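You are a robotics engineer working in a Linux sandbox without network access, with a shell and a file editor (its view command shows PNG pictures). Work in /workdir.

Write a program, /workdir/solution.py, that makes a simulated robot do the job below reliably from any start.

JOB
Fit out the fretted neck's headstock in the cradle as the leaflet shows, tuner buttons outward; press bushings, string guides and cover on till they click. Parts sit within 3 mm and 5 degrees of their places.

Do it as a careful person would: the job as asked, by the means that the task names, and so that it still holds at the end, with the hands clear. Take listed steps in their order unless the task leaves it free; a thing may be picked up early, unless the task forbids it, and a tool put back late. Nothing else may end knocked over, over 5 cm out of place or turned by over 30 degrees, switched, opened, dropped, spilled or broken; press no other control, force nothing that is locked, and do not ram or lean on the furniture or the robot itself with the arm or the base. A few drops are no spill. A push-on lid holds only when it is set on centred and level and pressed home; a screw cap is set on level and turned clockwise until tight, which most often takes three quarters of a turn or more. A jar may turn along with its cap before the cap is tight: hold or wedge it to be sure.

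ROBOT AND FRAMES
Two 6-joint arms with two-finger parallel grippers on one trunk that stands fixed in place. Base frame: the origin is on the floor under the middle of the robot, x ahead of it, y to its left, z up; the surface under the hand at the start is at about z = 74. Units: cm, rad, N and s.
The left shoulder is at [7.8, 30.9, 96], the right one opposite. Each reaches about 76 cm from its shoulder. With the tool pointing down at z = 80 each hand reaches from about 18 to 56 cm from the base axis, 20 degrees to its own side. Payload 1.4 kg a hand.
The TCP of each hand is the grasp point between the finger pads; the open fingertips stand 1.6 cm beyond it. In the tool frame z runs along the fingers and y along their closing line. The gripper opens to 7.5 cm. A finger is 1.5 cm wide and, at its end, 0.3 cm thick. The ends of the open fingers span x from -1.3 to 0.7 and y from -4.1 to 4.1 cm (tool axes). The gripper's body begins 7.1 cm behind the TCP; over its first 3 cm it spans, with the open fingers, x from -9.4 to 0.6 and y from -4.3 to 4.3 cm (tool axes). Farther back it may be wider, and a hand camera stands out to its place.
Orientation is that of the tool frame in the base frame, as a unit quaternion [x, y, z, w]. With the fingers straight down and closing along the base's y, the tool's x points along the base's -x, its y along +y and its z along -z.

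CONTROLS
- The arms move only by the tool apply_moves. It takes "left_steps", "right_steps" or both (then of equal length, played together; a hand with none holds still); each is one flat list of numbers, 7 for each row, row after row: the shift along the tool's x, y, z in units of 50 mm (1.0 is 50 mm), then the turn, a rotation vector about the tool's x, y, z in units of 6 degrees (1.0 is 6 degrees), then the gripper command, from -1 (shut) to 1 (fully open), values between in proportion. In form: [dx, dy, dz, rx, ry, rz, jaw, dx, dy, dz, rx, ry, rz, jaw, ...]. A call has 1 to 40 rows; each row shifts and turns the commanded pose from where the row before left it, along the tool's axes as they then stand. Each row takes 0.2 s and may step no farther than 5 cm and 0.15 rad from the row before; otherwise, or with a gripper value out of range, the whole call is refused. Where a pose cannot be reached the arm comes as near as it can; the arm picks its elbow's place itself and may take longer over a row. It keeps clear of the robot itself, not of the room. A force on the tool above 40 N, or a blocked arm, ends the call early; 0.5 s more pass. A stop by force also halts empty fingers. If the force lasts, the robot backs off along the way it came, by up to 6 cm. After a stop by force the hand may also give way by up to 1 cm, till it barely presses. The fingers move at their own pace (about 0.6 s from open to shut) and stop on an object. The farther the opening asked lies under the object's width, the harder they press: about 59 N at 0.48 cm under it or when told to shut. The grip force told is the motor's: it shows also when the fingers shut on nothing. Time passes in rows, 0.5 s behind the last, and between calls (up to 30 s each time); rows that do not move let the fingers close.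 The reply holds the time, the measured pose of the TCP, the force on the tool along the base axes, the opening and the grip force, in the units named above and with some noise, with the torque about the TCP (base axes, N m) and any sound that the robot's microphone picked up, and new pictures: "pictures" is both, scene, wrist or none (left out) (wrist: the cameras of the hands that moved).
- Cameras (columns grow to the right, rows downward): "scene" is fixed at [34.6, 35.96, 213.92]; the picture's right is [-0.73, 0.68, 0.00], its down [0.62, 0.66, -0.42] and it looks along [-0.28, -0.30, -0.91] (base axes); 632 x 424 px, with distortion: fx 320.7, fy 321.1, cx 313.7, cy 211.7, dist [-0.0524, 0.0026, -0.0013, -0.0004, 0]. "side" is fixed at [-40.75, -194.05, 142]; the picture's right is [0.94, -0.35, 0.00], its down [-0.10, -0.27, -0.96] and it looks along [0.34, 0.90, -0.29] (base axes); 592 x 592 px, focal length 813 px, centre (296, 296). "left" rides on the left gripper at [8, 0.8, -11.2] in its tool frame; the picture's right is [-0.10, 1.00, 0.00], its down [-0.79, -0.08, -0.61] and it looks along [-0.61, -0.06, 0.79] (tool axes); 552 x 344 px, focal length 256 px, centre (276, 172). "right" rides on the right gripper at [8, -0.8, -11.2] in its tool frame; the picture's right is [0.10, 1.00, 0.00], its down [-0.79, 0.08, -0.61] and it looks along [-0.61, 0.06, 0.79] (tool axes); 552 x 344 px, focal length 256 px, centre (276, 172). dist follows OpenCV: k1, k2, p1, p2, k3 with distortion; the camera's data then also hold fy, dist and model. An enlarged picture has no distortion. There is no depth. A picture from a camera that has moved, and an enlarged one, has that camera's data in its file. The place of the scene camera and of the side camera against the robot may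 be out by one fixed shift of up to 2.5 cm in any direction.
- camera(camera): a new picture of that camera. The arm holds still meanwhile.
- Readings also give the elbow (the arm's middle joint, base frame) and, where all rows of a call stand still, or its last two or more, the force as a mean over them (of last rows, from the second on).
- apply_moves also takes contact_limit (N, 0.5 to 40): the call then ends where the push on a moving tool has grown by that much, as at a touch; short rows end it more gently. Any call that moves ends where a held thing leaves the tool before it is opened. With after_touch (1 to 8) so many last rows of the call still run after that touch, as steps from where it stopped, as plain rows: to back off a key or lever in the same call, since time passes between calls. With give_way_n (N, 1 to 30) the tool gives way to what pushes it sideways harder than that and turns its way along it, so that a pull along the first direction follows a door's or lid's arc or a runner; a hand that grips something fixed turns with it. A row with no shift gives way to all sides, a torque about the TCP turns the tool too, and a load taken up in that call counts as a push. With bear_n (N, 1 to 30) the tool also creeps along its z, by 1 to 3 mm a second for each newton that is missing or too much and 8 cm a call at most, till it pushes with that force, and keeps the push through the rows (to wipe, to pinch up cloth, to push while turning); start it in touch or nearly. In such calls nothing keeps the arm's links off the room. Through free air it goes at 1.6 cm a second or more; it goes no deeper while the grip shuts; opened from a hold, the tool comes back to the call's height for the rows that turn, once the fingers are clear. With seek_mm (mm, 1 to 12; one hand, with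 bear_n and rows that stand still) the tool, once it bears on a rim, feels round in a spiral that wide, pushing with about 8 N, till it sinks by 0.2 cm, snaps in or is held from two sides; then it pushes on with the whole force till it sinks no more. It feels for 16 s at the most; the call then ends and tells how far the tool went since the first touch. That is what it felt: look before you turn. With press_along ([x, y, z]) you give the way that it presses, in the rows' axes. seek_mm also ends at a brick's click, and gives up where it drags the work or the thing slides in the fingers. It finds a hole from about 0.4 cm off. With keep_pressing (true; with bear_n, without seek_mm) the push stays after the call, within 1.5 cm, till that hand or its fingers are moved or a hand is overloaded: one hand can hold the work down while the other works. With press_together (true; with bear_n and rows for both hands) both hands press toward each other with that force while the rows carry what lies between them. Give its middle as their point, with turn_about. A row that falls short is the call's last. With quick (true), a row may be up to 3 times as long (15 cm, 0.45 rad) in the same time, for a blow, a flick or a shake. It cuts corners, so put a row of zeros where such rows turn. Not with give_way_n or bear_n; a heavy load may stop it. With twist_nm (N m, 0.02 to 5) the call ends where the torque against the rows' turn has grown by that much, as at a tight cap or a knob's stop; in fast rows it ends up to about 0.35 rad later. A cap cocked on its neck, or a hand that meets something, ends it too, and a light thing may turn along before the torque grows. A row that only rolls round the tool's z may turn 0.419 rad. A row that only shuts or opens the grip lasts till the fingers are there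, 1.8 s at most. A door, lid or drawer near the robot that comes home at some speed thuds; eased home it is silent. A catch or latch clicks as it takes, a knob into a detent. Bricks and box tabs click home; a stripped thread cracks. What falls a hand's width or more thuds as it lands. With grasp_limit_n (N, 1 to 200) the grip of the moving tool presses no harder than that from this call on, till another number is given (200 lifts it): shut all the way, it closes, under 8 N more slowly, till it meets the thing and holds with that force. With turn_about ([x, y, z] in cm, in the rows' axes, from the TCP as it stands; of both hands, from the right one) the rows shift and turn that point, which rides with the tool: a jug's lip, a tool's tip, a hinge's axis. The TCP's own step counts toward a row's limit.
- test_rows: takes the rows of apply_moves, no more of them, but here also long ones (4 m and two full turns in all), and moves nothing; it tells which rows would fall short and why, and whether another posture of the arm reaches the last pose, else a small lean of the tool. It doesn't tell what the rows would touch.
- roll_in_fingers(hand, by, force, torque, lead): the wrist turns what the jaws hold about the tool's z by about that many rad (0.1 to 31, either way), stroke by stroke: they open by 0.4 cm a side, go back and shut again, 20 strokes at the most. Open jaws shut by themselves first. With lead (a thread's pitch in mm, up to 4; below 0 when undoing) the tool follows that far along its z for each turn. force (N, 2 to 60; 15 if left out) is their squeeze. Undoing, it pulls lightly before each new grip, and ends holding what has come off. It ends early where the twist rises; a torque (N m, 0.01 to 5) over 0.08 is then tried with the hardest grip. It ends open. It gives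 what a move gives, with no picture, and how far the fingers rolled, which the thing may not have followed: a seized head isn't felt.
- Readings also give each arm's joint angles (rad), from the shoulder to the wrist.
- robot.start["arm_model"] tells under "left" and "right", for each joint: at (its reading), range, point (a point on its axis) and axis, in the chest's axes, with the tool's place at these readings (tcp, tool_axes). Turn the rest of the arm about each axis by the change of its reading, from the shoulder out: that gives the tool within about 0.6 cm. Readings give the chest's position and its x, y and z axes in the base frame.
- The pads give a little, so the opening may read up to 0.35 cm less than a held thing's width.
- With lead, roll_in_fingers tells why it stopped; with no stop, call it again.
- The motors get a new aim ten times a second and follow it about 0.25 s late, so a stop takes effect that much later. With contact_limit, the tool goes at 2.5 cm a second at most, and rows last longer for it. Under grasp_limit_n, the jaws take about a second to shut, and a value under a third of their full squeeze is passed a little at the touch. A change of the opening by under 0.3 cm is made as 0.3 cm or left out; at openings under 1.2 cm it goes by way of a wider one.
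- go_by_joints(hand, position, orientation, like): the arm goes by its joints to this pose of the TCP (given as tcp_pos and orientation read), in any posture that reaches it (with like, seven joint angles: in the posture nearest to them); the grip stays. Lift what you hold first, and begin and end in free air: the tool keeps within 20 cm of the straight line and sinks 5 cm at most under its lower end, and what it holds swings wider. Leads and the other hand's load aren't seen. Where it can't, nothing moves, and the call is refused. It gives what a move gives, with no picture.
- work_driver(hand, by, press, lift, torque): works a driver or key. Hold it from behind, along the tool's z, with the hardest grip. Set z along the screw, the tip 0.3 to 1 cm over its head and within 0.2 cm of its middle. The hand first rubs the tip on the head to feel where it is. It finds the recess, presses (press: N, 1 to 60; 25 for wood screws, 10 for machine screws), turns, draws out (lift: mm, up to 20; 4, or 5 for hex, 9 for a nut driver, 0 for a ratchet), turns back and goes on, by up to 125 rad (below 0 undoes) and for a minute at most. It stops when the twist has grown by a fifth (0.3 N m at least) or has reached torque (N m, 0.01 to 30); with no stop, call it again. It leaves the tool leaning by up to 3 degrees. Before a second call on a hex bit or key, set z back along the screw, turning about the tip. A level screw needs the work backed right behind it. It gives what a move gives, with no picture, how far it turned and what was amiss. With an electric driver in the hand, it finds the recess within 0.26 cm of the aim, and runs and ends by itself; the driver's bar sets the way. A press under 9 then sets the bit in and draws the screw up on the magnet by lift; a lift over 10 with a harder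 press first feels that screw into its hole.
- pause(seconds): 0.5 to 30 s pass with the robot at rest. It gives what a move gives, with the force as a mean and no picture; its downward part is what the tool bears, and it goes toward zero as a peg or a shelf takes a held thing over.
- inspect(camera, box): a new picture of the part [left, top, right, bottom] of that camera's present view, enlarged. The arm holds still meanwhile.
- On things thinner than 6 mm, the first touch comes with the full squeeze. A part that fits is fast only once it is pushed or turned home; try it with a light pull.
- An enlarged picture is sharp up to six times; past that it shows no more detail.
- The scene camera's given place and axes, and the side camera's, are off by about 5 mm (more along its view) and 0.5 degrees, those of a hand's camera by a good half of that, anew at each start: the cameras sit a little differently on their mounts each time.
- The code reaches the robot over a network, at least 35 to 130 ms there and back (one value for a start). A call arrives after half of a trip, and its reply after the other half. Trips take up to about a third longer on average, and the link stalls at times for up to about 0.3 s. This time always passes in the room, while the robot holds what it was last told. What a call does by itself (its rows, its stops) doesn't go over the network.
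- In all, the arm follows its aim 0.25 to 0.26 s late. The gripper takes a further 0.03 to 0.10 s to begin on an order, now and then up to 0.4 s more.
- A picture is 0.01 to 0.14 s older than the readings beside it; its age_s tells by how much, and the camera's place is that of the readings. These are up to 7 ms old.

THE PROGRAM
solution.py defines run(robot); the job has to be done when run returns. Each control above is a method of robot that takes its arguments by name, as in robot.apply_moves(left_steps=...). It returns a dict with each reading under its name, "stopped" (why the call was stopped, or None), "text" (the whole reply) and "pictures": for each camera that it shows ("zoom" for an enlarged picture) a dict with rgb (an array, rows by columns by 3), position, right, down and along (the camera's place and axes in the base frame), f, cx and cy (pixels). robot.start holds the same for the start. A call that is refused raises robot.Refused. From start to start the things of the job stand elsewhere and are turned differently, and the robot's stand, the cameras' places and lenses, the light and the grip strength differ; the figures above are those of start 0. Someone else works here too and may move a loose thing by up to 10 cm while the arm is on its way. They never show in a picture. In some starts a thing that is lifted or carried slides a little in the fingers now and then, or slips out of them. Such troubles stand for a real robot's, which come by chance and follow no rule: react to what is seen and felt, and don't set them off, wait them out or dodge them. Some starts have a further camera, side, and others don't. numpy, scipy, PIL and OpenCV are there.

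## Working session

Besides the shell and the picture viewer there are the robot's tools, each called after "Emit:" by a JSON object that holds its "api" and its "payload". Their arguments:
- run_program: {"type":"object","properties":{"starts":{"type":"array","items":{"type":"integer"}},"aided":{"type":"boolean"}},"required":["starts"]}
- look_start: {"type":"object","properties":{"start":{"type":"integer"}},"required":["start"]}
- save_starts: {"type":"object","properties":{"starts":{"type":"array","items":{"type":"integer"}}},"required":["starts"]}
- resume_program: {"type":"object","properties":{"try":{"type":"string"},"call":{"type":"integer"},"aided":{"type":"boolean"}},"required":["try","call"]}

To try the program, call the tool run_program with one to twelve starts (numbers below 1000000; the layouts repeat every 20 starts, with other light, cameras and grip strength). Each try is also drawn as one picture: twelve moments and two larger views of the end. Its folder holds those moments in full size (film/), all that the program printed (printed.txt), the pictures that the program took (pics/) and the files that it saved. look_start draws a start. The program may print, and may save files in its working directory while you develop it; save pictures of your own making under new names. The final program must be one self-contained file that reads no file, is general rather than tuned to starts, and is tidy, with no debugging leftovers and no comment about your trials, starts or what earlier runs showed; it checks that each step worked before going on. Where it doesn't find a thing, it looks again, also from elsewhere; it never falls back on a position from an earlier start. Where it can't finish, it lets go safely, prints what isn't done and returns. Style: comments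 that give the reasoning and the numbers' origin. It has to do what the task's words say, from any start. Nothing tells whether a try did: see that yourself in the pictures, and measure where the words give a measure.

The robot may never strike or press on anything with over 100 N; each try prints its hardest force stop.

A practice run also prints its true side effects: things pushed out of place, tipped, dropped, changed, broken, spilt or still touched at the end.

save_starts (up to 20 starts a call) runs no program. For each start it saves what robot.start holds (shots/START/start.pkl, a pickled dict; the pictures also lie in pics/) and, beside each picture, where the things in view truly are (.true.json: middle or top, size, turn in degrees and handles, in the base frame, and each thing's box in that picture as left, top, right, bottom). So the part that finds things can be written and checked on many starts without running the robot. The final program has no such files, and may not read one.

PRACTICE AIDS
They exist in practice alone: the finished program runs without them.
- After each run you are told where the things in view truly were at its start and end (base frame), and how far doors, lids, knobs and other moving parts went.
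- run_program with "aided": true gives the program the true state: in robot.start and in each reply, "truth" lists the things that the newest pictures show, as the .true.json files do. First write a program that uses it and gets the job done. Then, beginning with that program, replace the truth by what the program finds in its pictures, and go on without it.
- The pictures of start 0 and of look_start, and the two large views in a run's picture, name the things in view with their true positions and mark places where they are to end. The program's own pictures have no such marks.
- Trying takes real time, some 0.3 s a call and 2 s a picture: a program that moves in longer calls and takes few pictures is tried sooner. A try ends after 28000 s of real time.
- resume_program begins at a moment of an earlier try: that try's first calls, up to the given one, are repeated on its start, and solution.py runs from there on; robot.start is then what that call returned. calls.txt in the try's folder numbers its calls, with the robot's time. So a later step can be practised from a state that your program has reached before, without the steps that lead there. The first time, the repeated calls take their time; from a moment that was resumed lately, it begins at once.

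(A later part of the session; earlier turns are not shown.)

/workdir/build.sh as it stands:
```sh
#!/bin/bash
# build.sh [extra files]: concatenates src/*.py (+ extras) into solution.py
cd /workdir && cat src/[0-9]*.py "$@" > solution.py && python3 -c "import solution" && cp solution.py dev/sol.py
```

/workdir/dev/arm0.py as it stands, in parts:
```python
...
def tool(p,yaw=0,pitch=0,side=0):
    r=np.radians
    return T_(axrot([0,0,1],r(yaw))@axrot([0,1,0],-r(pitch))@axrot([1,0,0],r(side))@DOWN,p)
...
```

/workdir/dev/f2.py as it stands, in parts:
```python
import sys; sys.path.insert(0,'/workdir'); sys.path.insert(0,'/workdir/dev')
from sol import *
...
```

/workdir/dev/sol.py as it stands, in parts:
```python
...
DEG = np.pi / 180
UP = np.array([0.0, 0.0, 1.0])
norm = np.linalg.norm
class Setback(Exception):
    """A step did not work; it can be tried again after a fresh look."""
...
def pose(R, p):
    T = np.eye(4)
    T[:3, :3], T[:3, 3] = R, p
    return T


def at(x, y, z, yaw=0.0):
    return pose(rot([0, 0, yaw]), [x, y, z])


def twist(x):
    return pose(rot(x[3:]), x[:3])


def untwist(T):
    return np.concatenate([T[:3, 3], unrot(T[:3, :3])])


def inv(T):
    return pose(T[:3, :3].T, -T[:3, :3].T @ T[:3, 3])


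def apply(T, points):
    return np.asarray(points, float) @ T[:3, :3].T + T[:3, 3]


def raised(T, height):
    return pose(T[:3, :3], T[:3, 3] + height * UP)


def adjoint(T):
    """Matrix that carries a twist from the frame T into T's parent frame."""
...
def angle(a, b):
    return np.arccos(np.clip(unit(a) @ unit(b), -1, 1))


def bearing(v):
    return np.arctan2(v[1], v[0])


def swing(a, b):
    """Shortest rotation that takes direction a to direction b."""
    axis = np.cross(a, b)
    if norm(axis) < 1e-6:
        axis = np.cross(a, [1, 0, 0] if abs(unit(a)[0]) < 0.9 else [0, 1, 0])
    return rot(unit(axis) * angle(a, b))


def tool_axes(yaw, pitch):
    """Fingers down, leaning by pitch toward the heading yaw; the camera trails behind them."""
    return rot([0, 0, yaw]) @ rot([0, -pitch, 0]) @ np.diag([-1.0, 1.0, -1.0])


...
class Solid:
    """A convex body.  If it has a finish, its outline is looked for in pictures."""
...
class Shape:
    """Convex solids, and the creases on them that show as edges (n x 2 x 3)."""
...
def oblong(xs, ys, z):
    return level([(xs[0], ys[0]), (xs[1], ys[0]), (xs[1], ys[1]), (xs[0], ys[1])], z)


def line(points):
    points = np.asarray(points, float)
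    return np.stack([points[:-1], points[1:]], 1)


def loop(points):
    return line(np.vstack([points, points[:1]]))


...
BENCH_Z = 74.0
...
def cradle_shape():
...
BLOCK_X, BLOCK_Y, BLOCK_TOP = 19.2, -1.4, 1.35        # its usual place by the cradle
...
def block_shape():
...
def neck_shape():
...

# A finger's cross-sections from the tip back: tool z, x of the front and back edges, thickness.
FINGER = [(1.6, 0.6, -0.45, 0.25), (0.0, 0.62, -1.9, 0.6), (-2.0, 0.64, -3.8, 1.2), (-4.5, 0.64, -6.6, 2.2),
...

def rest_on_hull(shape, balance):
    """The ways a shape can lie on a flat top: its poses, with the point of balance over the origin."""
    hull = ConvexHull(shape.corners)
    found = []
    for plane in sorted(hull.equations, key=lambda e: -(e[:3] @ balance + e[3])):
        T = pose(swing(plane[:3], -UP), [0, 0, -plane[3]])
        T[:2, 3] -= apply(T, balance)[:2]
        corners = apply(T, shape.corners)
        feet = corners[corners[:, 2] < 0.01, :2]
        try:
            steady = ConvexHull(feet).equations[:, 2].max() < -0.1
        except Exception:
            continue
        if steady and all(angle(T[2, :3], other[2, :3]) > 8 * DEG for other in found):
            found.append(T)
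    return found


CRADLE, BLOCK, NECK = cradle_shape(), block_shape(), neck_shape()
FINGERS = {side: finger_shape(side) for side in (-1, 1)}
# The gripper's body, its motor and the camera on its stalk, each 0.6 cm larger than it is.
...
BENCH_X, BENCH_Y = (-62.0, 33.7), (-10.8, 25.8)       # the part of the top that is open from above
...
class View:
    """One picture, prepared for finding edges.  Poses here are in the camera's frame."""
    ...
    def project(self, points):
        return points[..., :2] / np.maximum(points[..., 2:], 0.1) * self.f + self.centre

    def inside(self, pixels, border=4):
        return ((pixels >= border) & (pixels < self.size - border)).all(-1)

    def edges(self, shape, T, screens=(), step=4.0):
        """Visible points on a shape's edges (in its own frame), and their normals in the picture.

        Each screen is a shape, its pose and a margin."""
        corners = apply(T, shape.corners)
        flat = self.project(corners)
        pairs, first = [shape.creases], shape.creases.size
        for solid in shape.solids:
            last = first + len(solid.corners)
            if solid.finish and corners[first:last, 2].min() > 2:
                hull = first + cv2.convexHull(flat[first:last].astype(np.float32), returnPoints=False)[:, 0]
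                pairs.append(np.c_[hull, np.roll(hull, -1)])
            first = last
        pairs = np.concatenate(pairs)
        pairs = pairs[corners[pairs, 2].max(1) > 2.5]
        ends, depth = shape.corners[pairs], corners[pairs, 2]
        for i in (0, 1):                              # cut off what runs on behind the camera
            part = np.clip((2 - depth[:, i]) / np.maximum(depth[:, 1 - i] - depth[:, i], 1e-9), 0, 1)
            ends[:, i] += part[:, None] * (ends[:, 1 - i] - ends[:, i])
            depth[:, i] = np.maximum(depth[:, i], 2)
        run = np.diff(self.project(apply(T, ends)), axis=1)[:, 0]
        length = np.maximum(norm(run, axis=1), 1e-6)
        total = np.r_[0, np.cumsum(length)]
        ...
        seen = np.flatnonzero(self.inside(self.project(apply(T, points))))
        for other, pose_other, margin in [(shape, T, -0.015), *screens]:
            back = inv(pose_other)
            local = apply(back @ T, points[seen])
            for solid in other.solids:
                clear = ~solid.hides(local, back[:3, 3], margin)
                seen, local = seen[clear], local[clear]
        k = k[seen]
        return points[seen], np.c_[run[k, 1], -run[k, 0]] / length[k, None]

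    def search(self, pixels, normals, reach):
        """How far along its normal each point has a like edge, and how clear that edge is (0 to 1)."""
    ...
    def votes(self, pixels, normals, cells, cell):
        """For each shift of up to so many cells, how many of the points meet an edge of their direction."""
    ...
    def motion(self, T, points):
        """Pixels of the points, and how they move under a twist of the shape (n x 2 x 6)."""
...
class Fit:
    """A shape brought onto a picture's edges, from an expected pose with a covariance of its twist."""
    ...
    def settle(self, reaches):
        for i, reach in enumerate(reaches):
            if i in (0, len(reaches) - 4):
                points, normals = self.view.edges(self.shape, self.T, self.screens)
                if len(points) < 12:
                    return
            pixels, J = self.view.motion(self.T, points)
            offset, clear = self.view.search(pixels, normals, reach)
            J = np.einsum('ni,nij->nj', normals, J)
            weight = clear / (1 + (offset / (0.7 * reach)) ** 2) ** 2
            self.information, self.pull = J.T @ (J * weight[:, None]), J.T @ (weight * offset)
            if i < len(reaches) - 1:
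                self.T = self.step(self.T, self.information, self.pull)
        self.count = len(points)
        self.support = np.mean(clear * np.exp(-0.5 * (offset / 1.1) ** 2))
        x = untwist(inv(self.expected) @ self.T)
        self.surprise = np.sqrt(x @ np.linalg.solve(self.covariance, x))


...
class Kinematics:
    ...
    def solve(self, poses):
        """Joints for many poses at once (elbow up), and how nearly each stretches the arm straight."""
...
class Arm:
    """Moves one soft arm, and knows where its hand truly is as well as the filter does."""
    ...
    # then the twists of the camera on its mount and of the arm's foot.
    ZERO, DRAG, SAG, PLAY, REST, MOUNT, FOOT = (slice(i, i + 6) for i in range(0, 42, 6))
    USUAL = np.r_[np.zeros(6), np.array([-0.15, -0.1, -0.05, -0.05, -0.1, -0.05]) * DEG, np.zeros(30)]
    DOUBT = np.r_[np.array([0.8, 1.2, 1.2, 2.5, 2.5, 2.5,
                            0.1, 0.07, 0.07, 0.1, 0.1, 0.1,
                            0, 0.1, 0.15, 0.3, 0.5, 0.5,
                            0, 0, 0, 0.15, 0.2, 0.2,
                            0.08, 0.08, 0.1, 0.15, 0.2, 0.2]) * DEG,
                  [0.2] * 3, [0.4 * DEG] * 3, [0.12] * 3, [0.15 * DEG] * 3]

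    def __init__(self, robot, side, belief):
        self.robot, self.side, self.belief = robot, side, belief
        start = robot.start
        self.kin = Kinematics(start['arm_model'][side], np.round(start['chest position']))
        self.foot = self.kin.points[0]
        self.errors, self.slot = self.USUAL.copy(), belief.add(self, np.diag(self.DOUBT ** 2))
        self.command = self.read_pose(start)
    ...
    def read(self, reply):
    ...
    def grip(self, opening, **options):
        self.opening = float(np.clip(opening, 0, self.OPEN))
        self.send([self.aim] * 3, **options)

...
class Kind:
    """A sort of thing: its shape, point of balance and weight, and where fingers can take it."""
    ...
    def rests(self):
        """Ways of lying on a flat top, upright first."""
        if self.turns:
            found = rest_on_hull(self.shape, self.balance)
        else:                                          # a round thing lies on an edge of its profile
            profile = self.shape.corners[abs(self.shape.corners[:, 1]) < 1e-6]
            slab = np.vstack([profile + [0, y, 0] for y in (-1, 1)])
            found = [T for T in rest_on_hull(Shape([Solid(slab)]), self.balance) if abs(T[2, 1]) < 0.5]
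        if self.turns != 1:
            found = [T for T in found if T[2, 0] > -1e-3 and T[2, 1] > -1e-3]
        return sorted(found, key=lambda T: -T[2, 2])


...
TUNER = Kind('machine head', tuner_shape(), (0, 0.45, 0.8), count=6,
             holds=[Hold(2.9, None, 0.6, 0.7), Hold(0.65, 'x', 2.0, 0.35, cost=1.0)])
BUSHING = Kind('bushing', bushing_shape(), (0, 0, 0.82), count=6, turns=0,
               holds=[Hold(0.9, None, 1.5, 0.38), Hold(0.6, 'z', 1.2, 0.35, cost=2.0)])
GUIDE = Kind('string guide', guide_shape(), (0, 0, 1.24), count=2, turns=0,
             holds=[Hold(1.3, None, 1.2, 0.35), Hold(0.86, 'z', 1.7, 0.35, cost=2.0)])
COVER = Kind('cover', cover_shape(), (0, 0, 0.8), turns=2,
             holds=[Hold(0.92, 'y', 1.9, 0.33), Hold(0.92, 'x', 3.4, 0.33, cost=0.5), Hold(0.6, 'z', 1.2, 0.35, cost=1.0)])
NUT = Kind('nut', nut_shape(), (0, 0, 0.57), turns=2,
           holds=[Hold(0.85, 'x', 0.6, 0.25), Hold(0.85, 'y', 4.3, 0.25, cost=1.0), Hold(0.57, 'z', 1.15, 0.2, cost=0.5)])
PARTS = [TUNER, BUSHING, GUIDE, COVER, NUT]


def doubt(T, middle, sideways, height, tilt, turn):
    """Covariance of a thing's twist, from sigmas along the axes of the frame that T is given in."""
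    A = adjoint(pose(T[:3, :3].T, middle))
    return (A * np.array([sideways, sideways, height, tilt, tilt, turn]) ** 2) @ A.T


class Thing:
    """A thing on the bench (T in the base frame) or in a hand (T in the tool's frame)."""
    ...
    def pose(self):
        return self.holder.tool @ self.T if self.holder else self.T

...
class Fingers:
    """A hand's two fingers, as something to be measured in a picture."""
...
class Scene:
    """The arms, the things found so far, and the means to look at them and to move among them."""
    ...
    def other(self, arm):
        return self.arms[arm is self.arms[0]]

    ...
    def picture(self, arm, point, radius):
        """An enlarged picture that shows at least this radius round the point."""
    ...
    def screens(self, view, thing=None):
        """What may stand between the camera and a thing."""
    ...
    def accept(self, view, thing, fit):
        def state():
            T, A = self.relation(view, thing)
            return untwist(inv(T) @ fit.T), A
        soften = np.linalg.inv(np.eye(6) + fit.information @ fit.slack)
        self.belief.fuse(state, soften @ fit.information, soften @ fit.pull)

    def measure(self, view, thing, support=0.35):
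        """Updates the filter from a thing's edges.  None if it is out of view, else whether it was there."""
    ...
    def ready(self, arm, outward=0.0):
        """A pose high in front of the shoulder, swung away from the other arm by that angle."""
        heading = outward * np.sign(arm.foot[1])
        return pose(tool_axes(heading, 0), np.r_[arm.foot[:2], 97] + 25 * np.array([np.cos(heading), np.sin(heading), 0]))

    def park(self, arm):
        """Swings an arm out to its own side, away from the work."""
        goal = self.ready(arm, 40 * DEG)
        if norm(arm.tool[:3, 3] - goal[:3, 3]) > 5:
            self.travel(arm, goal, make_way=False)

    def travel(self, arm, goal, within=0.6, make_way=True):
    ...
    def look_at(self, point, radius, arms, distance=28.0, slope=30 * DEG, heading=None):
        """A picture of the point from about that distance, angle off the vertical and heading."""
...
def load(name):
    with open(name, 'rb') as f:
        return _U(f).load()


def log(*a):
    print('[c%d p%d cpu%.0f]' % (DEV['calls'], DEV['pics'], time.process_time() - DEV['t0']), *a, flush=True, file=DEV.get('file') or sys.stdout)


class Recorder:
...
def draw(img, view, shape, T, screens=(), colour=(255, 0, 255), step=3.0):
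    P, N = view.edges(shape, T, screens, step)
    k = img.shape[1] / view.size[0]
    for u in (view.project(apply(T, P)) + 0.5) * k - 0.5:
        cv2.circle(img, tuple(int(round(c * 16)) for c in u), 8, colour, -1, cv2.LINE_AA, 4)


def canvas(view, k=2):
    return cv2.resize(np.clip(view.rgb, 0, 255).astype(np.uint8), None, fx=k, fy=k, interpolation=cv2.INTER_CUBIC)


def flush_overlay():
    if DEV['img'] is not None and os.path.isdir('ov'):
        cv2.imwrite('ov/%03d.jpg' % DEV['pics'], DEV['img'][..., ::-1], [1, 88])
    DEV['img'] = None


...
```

View /workdir/v/a.png

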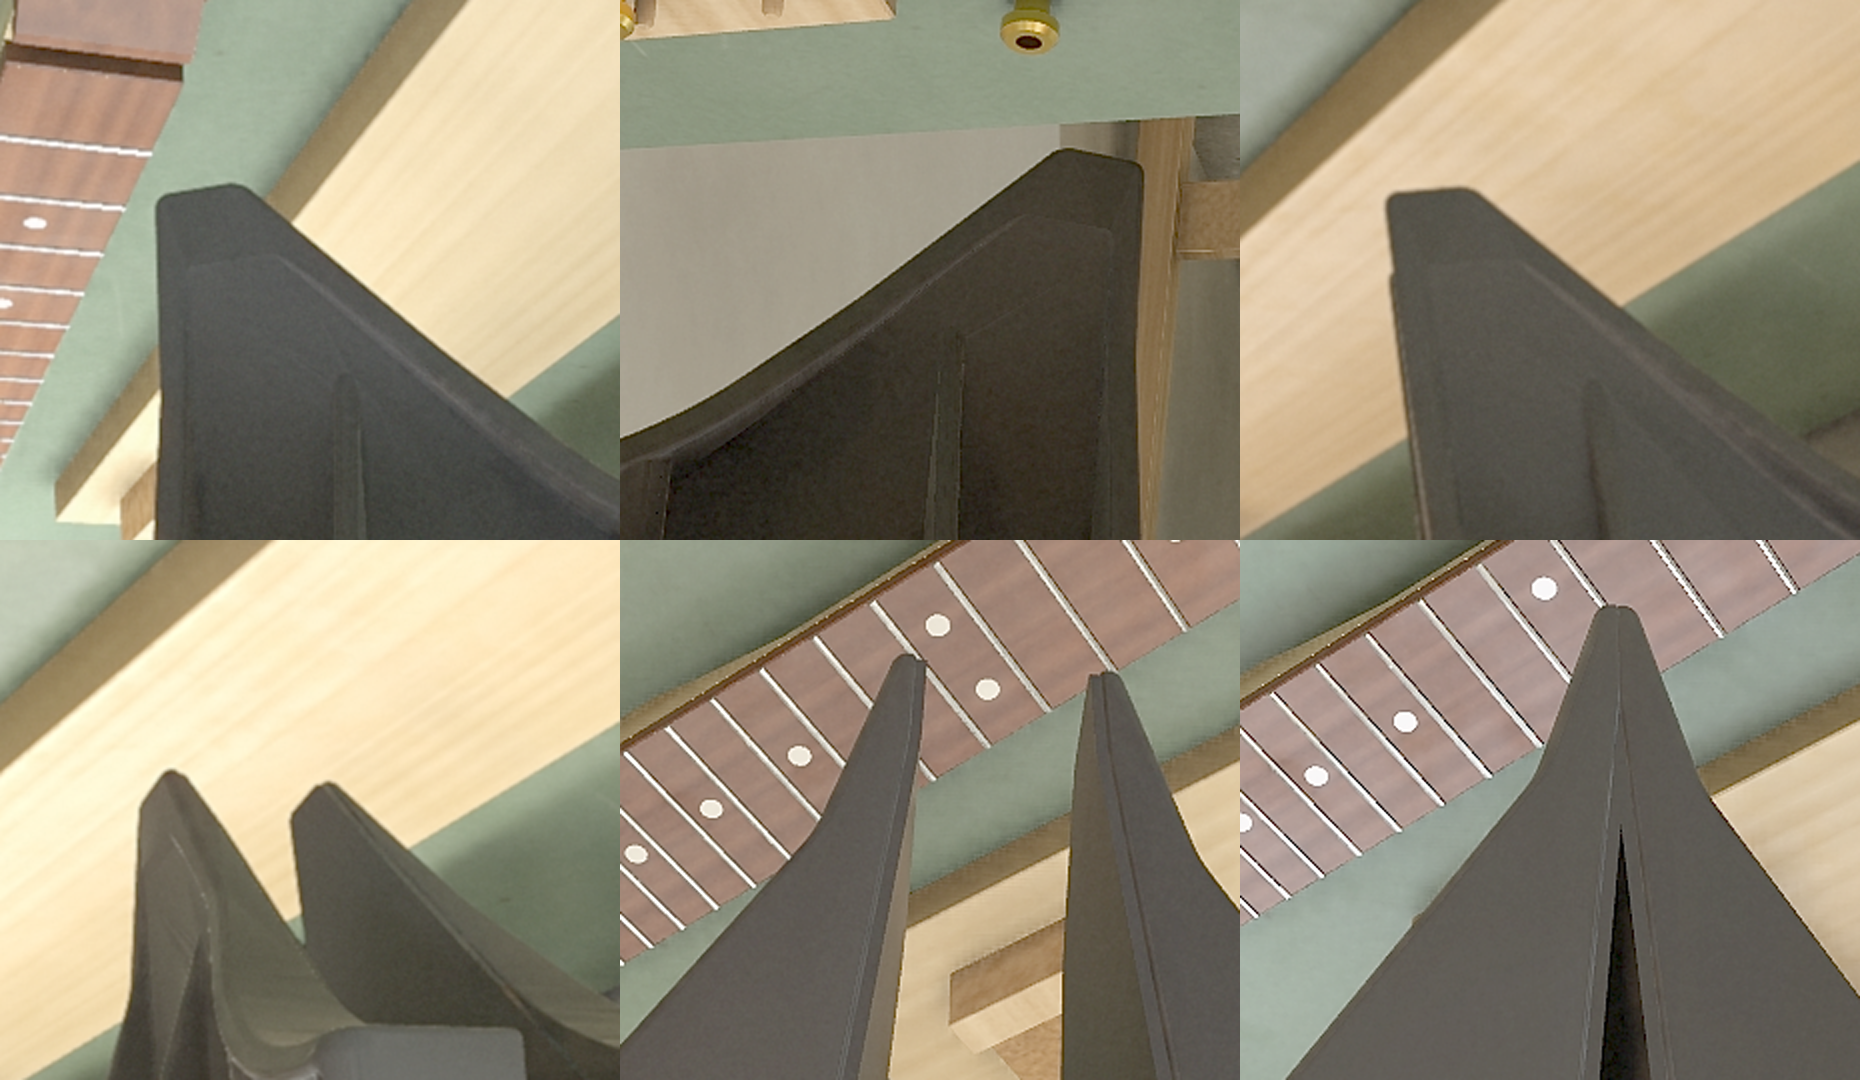

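```bash
cd /workdir && cat > dev/ba.py <<'E'
"""generic shape bundle adjustment"""
import sys; sys.path.insert(0,'/workdir'); sys.path.insert(0,'/workdir/dev')
from sol import *
import sol, inspect as _i, textwrap
src=textwrap.dedent(_i.getsource(View.edges))
src=src.replace("def edges(","def edges_i(").replace("    pairs = pairs[corners[pairs, 2].max(1) > 2.5]","    pairs = pairs[corners[pairs, 2].max(1) > 2.5]")
src=src.replace("return points[seen], np.c_[run[k, 1], -run[k, 0]] / length[k, None]",
 "A,B=shape.corners[pairs[k,0]],shape.corners[pairs[k,1]]; fr=((points[seen]-A)*(B-A)).sum(1)/np.maximum(((B-A)**2).sum(1),1e-12)\n    return points[seen], np.c_[run[k, 1], -run[k, 0]] / length[k, None], pairs[k], fr")
exec(src,sol.__dict__); View.edges_i=sol.edges_i
def adjust(names,values,sigma,build,obs,groups,reaches,verbose=True):
    """build(values)->dict key->Shape. obs: dict(view,key,T(fn of groups values)->pose, groups=[ids], screens(fn)). groups: id->[x(6..), sigma]"""
    v0=values.copy(); ids=list(groups); off={}; n=len(values)
    for g in ids: off[g]=n; n+=len(groups[g][0])
    for reach in reaches:
        base=build(values); D=[]
        for i in range(len(values)):
            v=values.copy(); v[i]+=1e-3; b=build(v,fast=True); D.append({k:(b[k].corners-base[k].corners)/1e-3 for k in base})
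        H=np.zeros((n,n)); g_=np.zeros(n); res=[]
        for o in obs:
            xs=[groups[g][0] for g in o['groups']]; T=o['T'](*xs); v=o['view']; sh=base[o['key']]
            P,N,pairs,fr=v.edges_i(sh,T,o.get('screens',()),step=3)
            if len(P)<10: continue
            px,J=v.motion(T,P); d,clear=v.search(px,N,reach); J=np.einsum('ni,nij->nj',N,J)
            w=clear/(1+(d/(0.7*reach))**2)**2*o.get('w',1)
            cols=[];idx=[]
            for i in range(len(values)):
                dc=D[i][o['key']]
                if abs(dc).max()>1e-9:
                    dp=dc[pairs[:,0]]*(1-fr[:,None])+dc[pairs[:,1]]*fr[:,None]; cols.append((J[:,:3]*dp).sum(1)); idx.append(i)
            for a,g in enumerate(o['groups']):
                for i in range(len(xs[a])):
                    x2=[x.copy() for x in xs]; x2[a][i]+=1e-5
                    cols.append(J@untwist(inv(T)@o['T'](*x2))/1e-5); idx.append(off[g]+i)
            A=np.array(cols).T; H[np.ix_(idx,idx)]+=A.T@(A*w[:,None]); g_[idx]+=A.T@(w*d)
            o['support']=np.mean(clear*np.exp(-0.5*(d/1.1)**2)); o['last']=(P,N,d,clear,T); res.append(o['support'])
        k=len(values); H[:k,:k]+=np.diag(1/sigma**2); g_[:k]-=(values-v0)/sigma**2
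        for g in ids:
            x,s=groups[g]; sl=slice(off[g],off[g]+len(x)); H[sl,sl]+=np.diag(1/s**2); g_[sl]-=x/s**2
        dx=np.linalg.solve(H,g_); values=values+dx[:k]
        for g in ids: groups[g][0]=groups[g][0]+dx[off[g]:off[g]+len(groups[g][0])]
        if verbose: print('reach',reach,'support %.3f'%np.mean(res),'step %.3f'%(abs(dx[:k]).max() if k else 0))
    sd=np.sqrt(np.diag(np.linalg.inv(H))[:k])
    if verbose: print('; '.join('%s %.3f(%+.2f ±%.3f)'%(a,b,b-c,d) for a,b,c,d in zip(names,values,v0,sd)))
    return values
E
cat > dev/f3.py <<'E'
from ba import *
names='zt ft bt it ot zk fk bk ik ok fb bb ib ob'.split()
val=np.array([1.6,.6,-.45,-.05,.2,-0.9,.62,-2.5,0,.65,.64,-5.2,.12,1.9]); sig=np.array([.02,.05,.3,.2,.2,.5,.05,.5,.2,.3,.05,1,.2,.5])
def table(v): return [(v[0],*v[1:5]),(v[5],*v[6:10]),(-3.5,*v[10:14])]
def pair(v,w):
    so=[];cr=[]
    for side in (-1,1):
        cuts=np.array([oblong((b,f),(side*(i+w/2),side*(o+w/2)),z) for z,f,b,i,o in table(v)])
        so+=[Solid(cuts[i:i+2].reshape(-1,3)) for i in range(2)]
        cr+=[loop(cuts[0])]+[line(cuts[:3,c]) for c in (0,1,2)]
    return Shape(so,cr)
W=[7.5,4.5,1.5,2.0,0.6,0.0]
def build(v,fast=False): return {w:pair(v,w) for w in W}
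obs=[];groups={}
for s in (0,20,40,60):
  for i in range(1,19):
    d=load('/workdir/runs/013_start%d/snap/%03d.pkl'%(s,i)); v=View(d['picture']); arm=d['arm']; S=d['scene']
    if i<=10:
        w=min(W,key=lambda x:abs(x-arm.width)); g=(s,arm.side)
        if g not in groups:
            A=adjoint(arm.mount); C=(A*Arm.DOUBT[Arm.MOUNT]**2)@A.T
            f=Fit(v,pair(val,w),inv(arm.mount),C); groups[g]=[untwist(inv(f.T@arm.mount)),Arm.DOUBT[Arm.MOUNT]]
            print(g,f.support,groups[g][0].round(3))
        obs.append(dict(view=v,key=w,groups=[g],T=lambda x,m=arm.mount:inv(m@twist(x))))
    else:
        T=inv(arm.camera)@S.other(arm).tool
        f=Fit(v,pair(val,2.0),T,np.diag([1,1,1,.04,.04,.04])**2)
        groups[(s,i)]=[np.zeros(6),np.array([1,1,1,.04,.04,.04])]
        obs.append(dict(view=v,key=2.0,groups=[(s,i)],T=lambda x,T=f.T:T@twist(x)))
val=adjust(names,val,sig,build,obs,groups,[8,6,5,4,3,3,2,2,1.5,1.5,1.2,1.2])
for g in groups:
    if isinstance(g[1],str): print(g,(groups[g][0]*[1,1,1,1/DEG,1/DEG,1/DEG]).round(2))
print([round(o['support'],2) for o in obs[:36]])
ims=[]
for o in [obs[i] for i in (0,3,5,9,10,12,14,16,29)]:
    img=canvas(o['view'],1.2); draw(img,o['view'],build(val)[o['key']],o['last'][-1],step=8); ims.append(img)
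cv2.imwrite('/workdir/v/a.png',np.vstack([np.hstack(ims[i:i+3]) for i in (0,3,6)])[...,::-1])
E
cd dev && python3 f3.py
```

```text
(0, 'left') 0.5587868722751739 [ 0.041 -0.617  0.778 -0.019  0.011  0.003]
(0, 'right') 0.6209356747851557 [ 0.03  -0.332  0.063 -0.033  0.007 -0.006]
(20, 'left') 0.5705519320654509 [-0.132 -0.455  0.951 -0.037  0.     0.007]
(20, 'right') 0.603082438472031 [-0.189 -0.672  0.287 -0.023  0.007 -0.004]
(40, 'left') 0.581826621568512 [-0.265 -0.49   0.104 -0.015  0.015  0.003]
(40, 'right') 0.5859383256449795 [ 0.005 -0.31   0.407 -0.034  0.    -0.004]
(60, 'left') 0.5863749694316712 [-0.299 -0.499  0.409 -0.016  0.014  0.004]
(60, 'right') 0.5611943667341701 [-0.145 -0.503 -0.22  -0.03   0.002 -0.004]
reach 8 support 0.483 step 0.107
reach 6 support 0.499 step 0.091
reach 5 support 0.559 step 0.065
reach 4 support 0.575 step 0.049
reach 3 support 0.595 step 0.030
reach 3 support 0.611 step 0.025
reach 2 support 0.631 step 0.014
reach 2 support 0.644 step 0.009
reach 1.5 support 0.650 step 0.008
reach 1.5 support 0.651 step 0.006
reach 1.2 support 0.653 step 0.006
reach 1.2 support 0.652 step 0.005
zt 1.592(-0.01 ±0.019); ft 0.619(+0.02 ±0.027); bt -0.402(+0.05 ±0.027); it -0.019(+0.03 ±0.001); ot 0.286(+0.09 ±0.002); zk -1.158(-0.26 ±0.021); fk 0.648(+0.03 ±0.027); bk -2.896(-0.40 ±0.028); ik 0.071(+0.07 ±0.001); ok 0.763(+0.11 ±0.002); fb 0.659(+0.02 ±0.027); bb -5.052(+0.15 ±0.032); ib 0.231(+0.11 ±0.002); ob 1.730(-0.17 ±0.008)
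(0, 'left') [ 0.17 -0.31  0.6   0.27  0.17  0.01]
(0, 'right') [ 0.12  0.14 -0.18 -0.13  0.12  0.  ]
(20, 'left') [-0.12  0.04  0.76 -0.06 -0.11 -0.  ]
(20, 'right') [-0.07 -0.27  0.05  0.25 -0.06 -0.  ]
(40, 'left') [-0.03 -0.21 -0.11  0.21 -0.03 -0.  ]
(40, 'right') [ 0.01  0.14  0.2  -0.15  0.01  0.  ]
(60, 'left') [-0.07 -0.21  0.19  0.2  -0.07 -0.  ]
(60, 'right') [-0.09 -0.04 -0.46  0.05 -0.09 -0.  ]
[np.float64(0.81), np.float64(0.79), np.float64(0.86), np.float64(0.82), np.float64(0.79), np.float64(0.78), np.float64(0.8), np.float64(0.77), np.float64(0.17), np.float64(0.27), np.float64(0.7), np.float64(0.79), np.float64(0.55), np.float64(0.56), np.float64(0.67), np.float64(0.81), np.float64(0.5), np.float64(0.48), np.float64(0.72), np.float64(0.85), np.float64(0.77), np.float64(0.86), np.float64(0.69), np.float64(0.81), np.float64(0.6), np.float64(0.77), np.float64(0.17), np.float64(0.36), np.float64(0.69), np.float64(0.8), np.float64(0.48), np.float64(0.56), np.float64(0.68), np.float64(0.64), np.float64(0.46), np.float64(0.58)]
```

```bash
cd /workdir && python3 -c "
import cv2;i=cv2.imread('v/a.png');cv2.imwrite('v/a.png',cv2.resize(i,None,fx=.7,fy=.7,interpolation=cv2.INTER_AREA))"
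```

```text
(no output)
```

View /workdir/v/a.png

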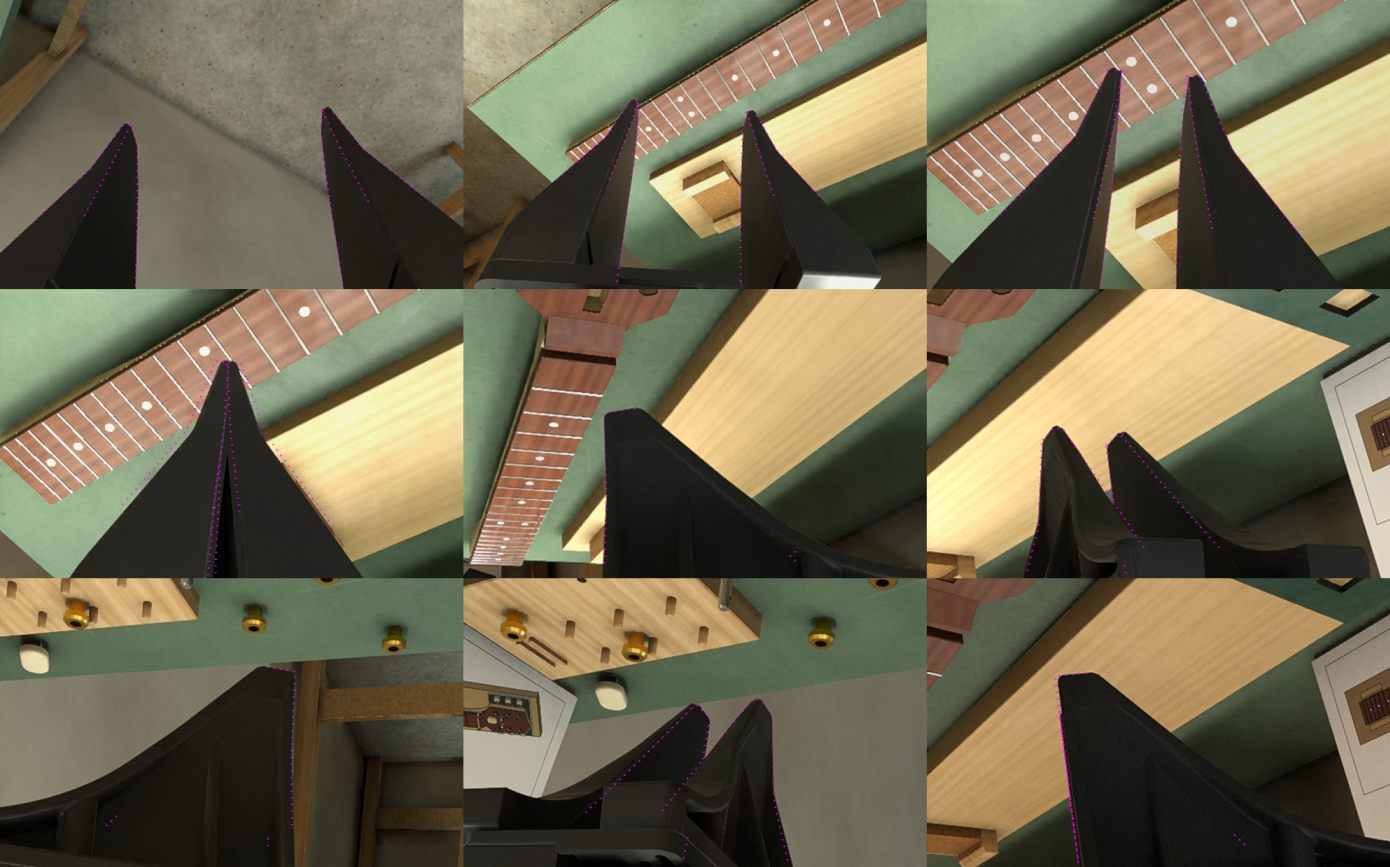

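```bash
cd /workdir && python3 - <<'E'
import re
p='src/2_shapes.py'; s=open(p).read()
a=s.index("# A finger's cross-sections"); b=s.index("def rest_on_hull")
s=s[:a]+'''# A finger's cross-sections from the tip back: tool z, x of the back and front edges, and y of the
# inner and outer faces, counted from half the opening.
FINGER = [(1.6, -0.4, 0.62, -0.02, 0.286), (-1.16, -2.9, 0.65, 0.07, 0.763), (-3.5, -5.05, 0.66, 0.23, 1.73),
          (-7.1, -9.4, 0.66, 0.3, 3.2)]
TIP_Z, TIP_BACK, TIP_FRONT = FINGER[0][:3]


def finger_shape(side):
    """One finger; its creases are the edges that outline it in its own hand's camera."""
    cuts = np.array([oblong((back, front), (side * inner, side * outer), z) for z, back, front, inner, outer in FINGER])
    creases = [line(cuts[0, :3]), line(cuts[:3, 0]), line(cuts[:3, 2])]
    return Shape([Solid(cuts[i:i + 2].reshape(-1, 3)) for i in range(len(cuts) - 1)], creases)


'''+s[b:]
a=s.index("def rest_on_hull"); b=s.index("CRADLE, BLOCK, NECK = ")
s=s[:a]+'''def rest_on_hull(corners, balance, margin):
    """The ways a body can lie on a flat top: its poses, with the point of balance over the origin."""
    found = []
    for plane in sorted(ConvexHull(corners).equations, key=lambda e: -(e[:3] @ balance + e[3])):
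        T = pose(swing(plane[:3], -UP), [0, 0, -plane[3]])
        T[:2, 3] -= apply(T, balance)[:2]
        placed = apply(T, corners)
        feet = cv2.convexHull(placed[placed[:, 2] < 0.01, :2].astype(np.float32))
        if cv2.pointPolygonTest(feet, (0, 0), True) > margin and all(angle(T[2, :3], o[2, :3]) > 8 * DEG for o in found):
            found.append(T)
    return found


'''+s[b:]
s=s.replace("CRADLE, BLOCK, NECK = cradle_shape(), block_shape(), neck_shape()\n","")
open(p,'w').write(s)
p='src/5_scene.py'; s=open(p).read()
s=s.replace("found = rest_on_hull(self.shape, self.balance)","found = rest_on_hull(self.shape.corners, self.balance, 0.1)")
s=s.replace("found = [T for T in rest_on_hull(Shape([Solid(slab)]), self.balance) if abs(T[2, 1]) < 0.5]",
 "found = [T for T in rest_on_hull(slab, self.balance, -0.12) if abs(T[2, 1]) < 0.5]")
s=s.replace("PARTS = [TUNER, BUSHING, GUIDE, COVER, NUT]\n","""PARTS = [TUNER, BUSHING, GUIDE, COVER, NUT]
CRADLE, BLOCK = Kind('cradle', cradle_shape()), Kind('block', block_shape())
NECK = Kind('neck', neck_shape(), (-26.3, 0, 1.4), weight=4.0)
""")
open(p,'w').write(s)
p='src/4_arm.py'; s=open(p).read()
s=s.replace("[0.2] * 3, [0.4 * DEG] * 3, [0.12] * 3","[0.2, 0.2, 0.45], [0.35 * DEG] * 3, [0.12] * 3")
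open(p,'w').write(s)
E
cat > src/6_survey.py <<'E'


# ----------------------------------------------------------------------------- finding things

def on_level(view, pixels, height):
    """Where the rays through these pixels meet a level plane."""
    camera = view.arm.camera
    rays = np.c_[(np.reshape(pixels, (-1, 2)) - view.centre) / view.f, np.ones(np.size(pixels) // 2)] @ camera[:3, :3].T
    points = camera[:3, 3] + rays * (height - camera[2, 3]) / np.minimum(rays[:, 2:], -0.05)
    return points.reshape(np.shape(pixels)[:-1] + (3,))


def lying(T, sideways, turn):
    """Covariance of a large thing that lies flat on the bench."""
    return doubt(T, np.zeros(3), sideways, 0.03, 0.05 * DEG, turn)


class Survey:
    """Finds the cradle, the neck and the small parts."""

    def __init__(self, scene):
        self.scene = scene

    def locate(self, view, kind, xs, ys, yaws):
        """A large thing's pose, sought by the edges round its origin in a region of the bench; or None."""
        back, screens, found = inv(view.arm.camera), self.scene.screens(view), []
        for x in np.arange(xs[0], xs[1] + 5, 6):
            for y in np.arange(ys[0], ys[1] + 5, 6):
                for yaw in yaws:
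                    T = back @ at(x, y, BENCH_Z, yaw)
                    origin = view.project(T[:3, 3])
                    if not view.inside(origin):
                        continue
                    points, normals = view.edges(kind.shape, T, screens)
                    near = norm(points, axis=1) < 12
                    if near.sum() > 40:
                        cells = int(4 * view.f / T[2, 3] / 2)
                        score = view.votes(view.project(apply(T, points[near])), normals[near], cells, 2)
                        shift = 2 * (np.array(np.unravel_index(score.argmax(), score.shape)[::-1]) - cells)
                        found.append((score.max() / np.sqrt(near.sum()), at(*on_level(view, origin + shift, BENCH_Z), yaw)))
        best = (0.4, None)
        for _, P in sorted(found, key=lambda entry: -entry[0])[:5]:
            fit = Fit(view, kind.shape, back @ P, doubt(P, np.zeros(3), 0.6, 0.8, 3 * DEG, 3 * DEG), screens)
            if fit.count > 80 and fit.support > best[0]:
                best = (fit.support, fit)
        return best[1]

    def enter(self, view, kind, fit):
        """Takes a newly found large thing into the filter."""
        seen = view.arm.camera @ fit.T
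        T = at(*on_level(view, view.project(fit.T[:3, 3]), BENCH_Z), bearing(seen[:, 0]))
        thing = Thing(self.scene.belief, kind, T, lying(T, 5, 10 * DEG))
        self.scene.accept(view, thing, fit)
        return thing

    def find_fixtures(self):
        """Looks from high above, close to the shoulders, where nothing stands in the way."""
        scene = self.scene
        for arm in scene.arms:
            scene.travel(arm, raised(scene.ready(arm), 3), within=2)
            for opening in (arm.OPEN, 1.2):
                arm.grip(opening)
                scene.measure(scene.picture(arm, arm.tool[:3, 3], 2.5 + opening / 2.5), Fingers(arm))
        for inward, pitch in ((35, 22), (25, 0), (45, 30), (15, 15), (45, 10), (25, 35)):
            for arm in scene.arms[::-1]:
                heading = -inward * DEG * np.sign(arm.foot[1])
                place = np.r_[arm.foot[:2], 101] + 24 * np.array([np.cos(heading), np.sin(heading), 0])
                scene.travel(arm, pose(tool_axes(heading, pitch * DEG), place), within=2)
                view = scene.picture(arm, apply(arm.camera, 30 * UP), 30)
                for thing in scene.things:
                    scene.measure(view, thing)
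                if not scene.cradle and (fit := self.locate(view, CRADLE, (34, 66), (-18, 22), np.array([84, 90, 96]) * DEG)):
                    scene.cradle = self.enter(view, CRADLE, fit)
                if not scene.neck and (fit := self.locate(view, NECK, (18, 54), (-28, 14), np.arange(78, 103, 6) * DEG)):
                    scene.neck = self.enter(view, NECK, fit)
            if scene.cradle and scene.neck:
                T = scene.cradle.T @ at(BLOCK_X, BLOCK_Y, 0)
                scene.block = Thing(scene.belief, BLOCK, T, lying(T, 1.5, 5 * DEG))
                return
        raise Setback('the cradle and the neck were not both found')

    def calibrate(self):
        """Each arm looks at the large things in several postures, which shows its errors."""
        scene = self.scene
        for arm in scene.arms[::-1]:
            scene.park(scene.other(arm))
            for thing, slope, turn in ((scene.cradle, 35, 0), (scene.neck, 10, 0), (scene.neck, 50, 50),
                                       (scene.cradle, 50, -50), (scene.cradle, 45, 50)):
                point = thing.T[:3, 3] + UP
                heading = bearing(point - arm.foot) + turn * DEG
                view = scene.look_at(point, 9, [arm], 30, slope * DEG, heading)
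                for other in scene.things:
                    scene.measure(view, other)

    def tiles(self):
        """Middles of patches that cover the open part of the bench, in a winding order."""
        xs, ys = np.linspace(BENCH_X[1] - 7, -15, 5), np.linspace(BENCH_Y[0] + 6, BENCH_Y[1] - 5, 3)
        grid = [(x, y, 0) for i, x in enumerate(xs) for y in ys[::(-1) ** i] if x > -8 or y > 0]
        return apply(self.scene.cradle.T, grid)
E
cat > dev/t_surv.py <<'E'


def report(S):
    for t in S.things:
        log(t.kind.name, t.pose[:3, 3], 'yaw %.1f' % (bearing(t.pose[:, 0]) / DEG), 'sd', np.sqrt(np.diag(S.belief.P)[t.slot]) * [1, 1, 1, 57, 57, 57])
    for a in S.arms:
        log(a.side, 'zero', a.errors[a.ZERO] / DEG, 'mount', a.errors[a.MOUNT] * [1, 1, 1, 57, 57, 57])


def run(robot):
    robot = Recorder(robot)
    S = Scene(robot)
    V = Survey(S)
    try:
        V.find_fixtures()
        report(S)
        V.calibrate()
        report(S)
        for p in V.tiles():
            view = S.look_at(p, 8, S.arms, 34, 22 * DEG)
            log('tile', p, view.arm.side, [S.measure(view, t) for t in S.things])
        report(S)
    except Setback as e:
        print('setback', e)
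    flush_overlay()
E
./build.sh dev/hooks.py dev/t_surv.py && cat > dev/s1.py <<'E'
import sys; sys.path.insert(0,'/workdir'); sys.path.insert(0,'/workdir/dev')
from sol import *
import json
for k in PARTS: print(k.name,[(round(np.arccos(T[2,2])/DEG),round(apply(T,k.balance)[2],2)) for T in k.rests])
class FakeRobot:
    def __init__(s,st): s.start=st
for s in range(20):
    st=pickle.load(open('/workdir/shots/%d/start.pkl'%s,'rb')); S=Scene(FakeRobot(st)); V=Survey(S)
    tr=[t for t in json.load(open('/workdir/shots/%d/pics/000_scene.true.json'%s))['things'] if 'neck' in t['name']]
    arm=S.arms[1]; v=View(st['pictures']['right']); v.arm=arm; t0=time.time()
    a=S.measure(v,Fingers(arm))
    f=V.locate(v,CRADLE,(34,66),(-18,22),np.array([84,90,96])*DEG); g=V.locate(v,NECK,(18,54),(-28,14),np.arange(78,103,6)*DEG)
    out=[]
    for k,x in ((CRADLE,f),(NECK,g)):
        if x: t=V.enter(v,k,x); out.append('%s %.2f n%d %s %.0f'%(k.name,x.support,x.count,t.T[:2,3].round(1),bearing(t.T[:,0])/DEG))
    print(s,a,out,[(t['centre'][0],round(t['centre'][1]+24.3,1),t['yaw']+180) for t in tr],'%.1fs'%(time.time()-t0))
E
cd dev && python3 s1.py
```

```text
machine head [(0, np.float64(0.8)), (90, np.float64(1.0)), (90, np.float64(1.0)), (90, np.float64(1.45)), (105, np.float64(1.45)), (138, np.float64(2.05))]
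bushing [(0, np.float64(0.82)), (68, np.float64(0.72)), (90, np.float64(0.75)), (131, np.float64(0.72)), (180, np.float64(0.38))]
string guide [(0, np.float64(1.24)), (66, np.float64(0.62)), (90, np.float64(0.59)), (129, np.float64(0.65)), (180, np.float64(0.48))]
cover [(0, np.float64(0.8)), (49, np.float64(0.8)), (90, np.float64(0.95)), (180, np.float64(0.4))]
nut [(0, np.float64(0.57)), (90, np.float64(0.3)), (90, np.float64(2.15)), (180, np.float64(0.58))]
0 True ['cradle 0.87 n317 [47.5 -3.7] 88', 'neck 0.79 n271 [ 32.5 -11.7] 89'] [(33.9, -11.8, 92.0)] 0.7s
1 True ['cradle 0.81 n276 [58.7  6.8] 90', 'neck 0.86 n244 [45.3 -0.7] 91'] [(44.5, -0.7, 91.0)] 0.7s
2 True ['cradle 0.82 n255 [57.9  2.3] 90', 'neck 0.81 n253 [38.8 -7.6] 91'] [(39.0, -8.0, 91.0), (57.8, 1.3, 90.0)] 0.7s
3 True ['cradle 0.80 n267 [52.4 -2.2] 90', 'neck 0.74 n263 [36.9 -9.4] 90'] [(37.0, -10.2, 90.0)] 0.7s
4 True ['cradle 0.81 n280 [58.6  0.2] 86', 'neck 0.80 n232 [43.4 -7. ] 86'] [(43.0, -6.6, 91.0)] 0.7s
5 True ['cradle 0.79 n340 [40.8  2.3] 92', 'neck 0.70 n287 [24.1 -6.4] 92'] [(25.8, -6.8, 91.0)] 0.8s
6 True ['cradle 0.87 n337 [47.9 -3.6] 87', 'neck 0.76 n228 [ 28.9 -16.2] 93'] [(31.9, -16.5, 95.0)] 0.7s
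7 True ['cradle 0.84 n408 [42.7 -7.7] 89', 'neck 0.72 n219 [ 29.3 -17.7] 85'] [(27.8, -18.1, 86.0)] 0.8s
8 True ['cradle 0.85 n307 [47.9  0.3] 87', 'neck 0.79 n248 [32.4 -6.3] 89'] [(33.6, -5.6, 92.0)] 0.8s
9 True ['cradle 0.87 n296 [47.7  4.7] 85', 'neck 0.82 n238 [32.4 -6. ] 86'] [(34.2, -5.2, 92.0)] 0.8s
10 True ['cradle 0.78 n304 [52.8  4.1] 95', 'neck 0.80 n241 [37.1 -4.3] 94'] [(36.1, -5.2, 90.0)] 0.8s
11 True ['cradle 0.86 n348 [42.8  1.3] 88', 'neck 0.78 n199 [23.4 -6.8] 92'] [(25.1, -6.6, 93.0)] 0.9s
12 True ['cradle 0.83 n294 [51.9 -2.8] 91', 'neck 0.74 n236 [ 35.5 -16.7] 90'] [(35.8, -16.7, 89.0)] 0.8s
13 True ['cradle 0.86 n274 [56.9  7.5] 90', 'neck 0.85 n213 [42.4 -5.2] 93'] [(44.3, -5.7, 92.0)] 0.8s
14 True ['cradle 0.83 n267 [51.5 13.2] 93', 'neck 0.83 n243 [37.4  3.2] 94'] [(38.7, 2.6, 91.0)] 0.7s
15 True ['cradle 0.82 n387 [45.9  7. ] 91', 'neck 0.79 n330 [30.4 -0.2] 91'] [(32.0, -0.2, 90.0)] 0.9s
16 True ['cradle 0.74 n271 [56.2  7.5] 91', 'neck 0.77 n210 [43.8 -1.7] 87'] [(43.3, -1.9, 86.0)] 0.8s
17 True ['cradle 0.84 n314 [52.5 -8.6] 89', 'neck 0.73 n267 [ 39.9 -17.1] 86'] [(39.1, -16.8, 87.0)] 0.8s
18 True ['cradle 0.83 n276 [53.2  1.2] 88', 'neck 0.76 n256 [39.8 -7.3] 89'] [(40.0, -7.0, 91.0)] 0.9s
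19 True ['cradle 0.80 n281 [56.  3.] 91', 'neck 0.86 n185 [ 42.4 -11.4] 91'] [(43.6, -12.1, 89.0), (57.8, 1.3, 90.0)] 0.7s
```

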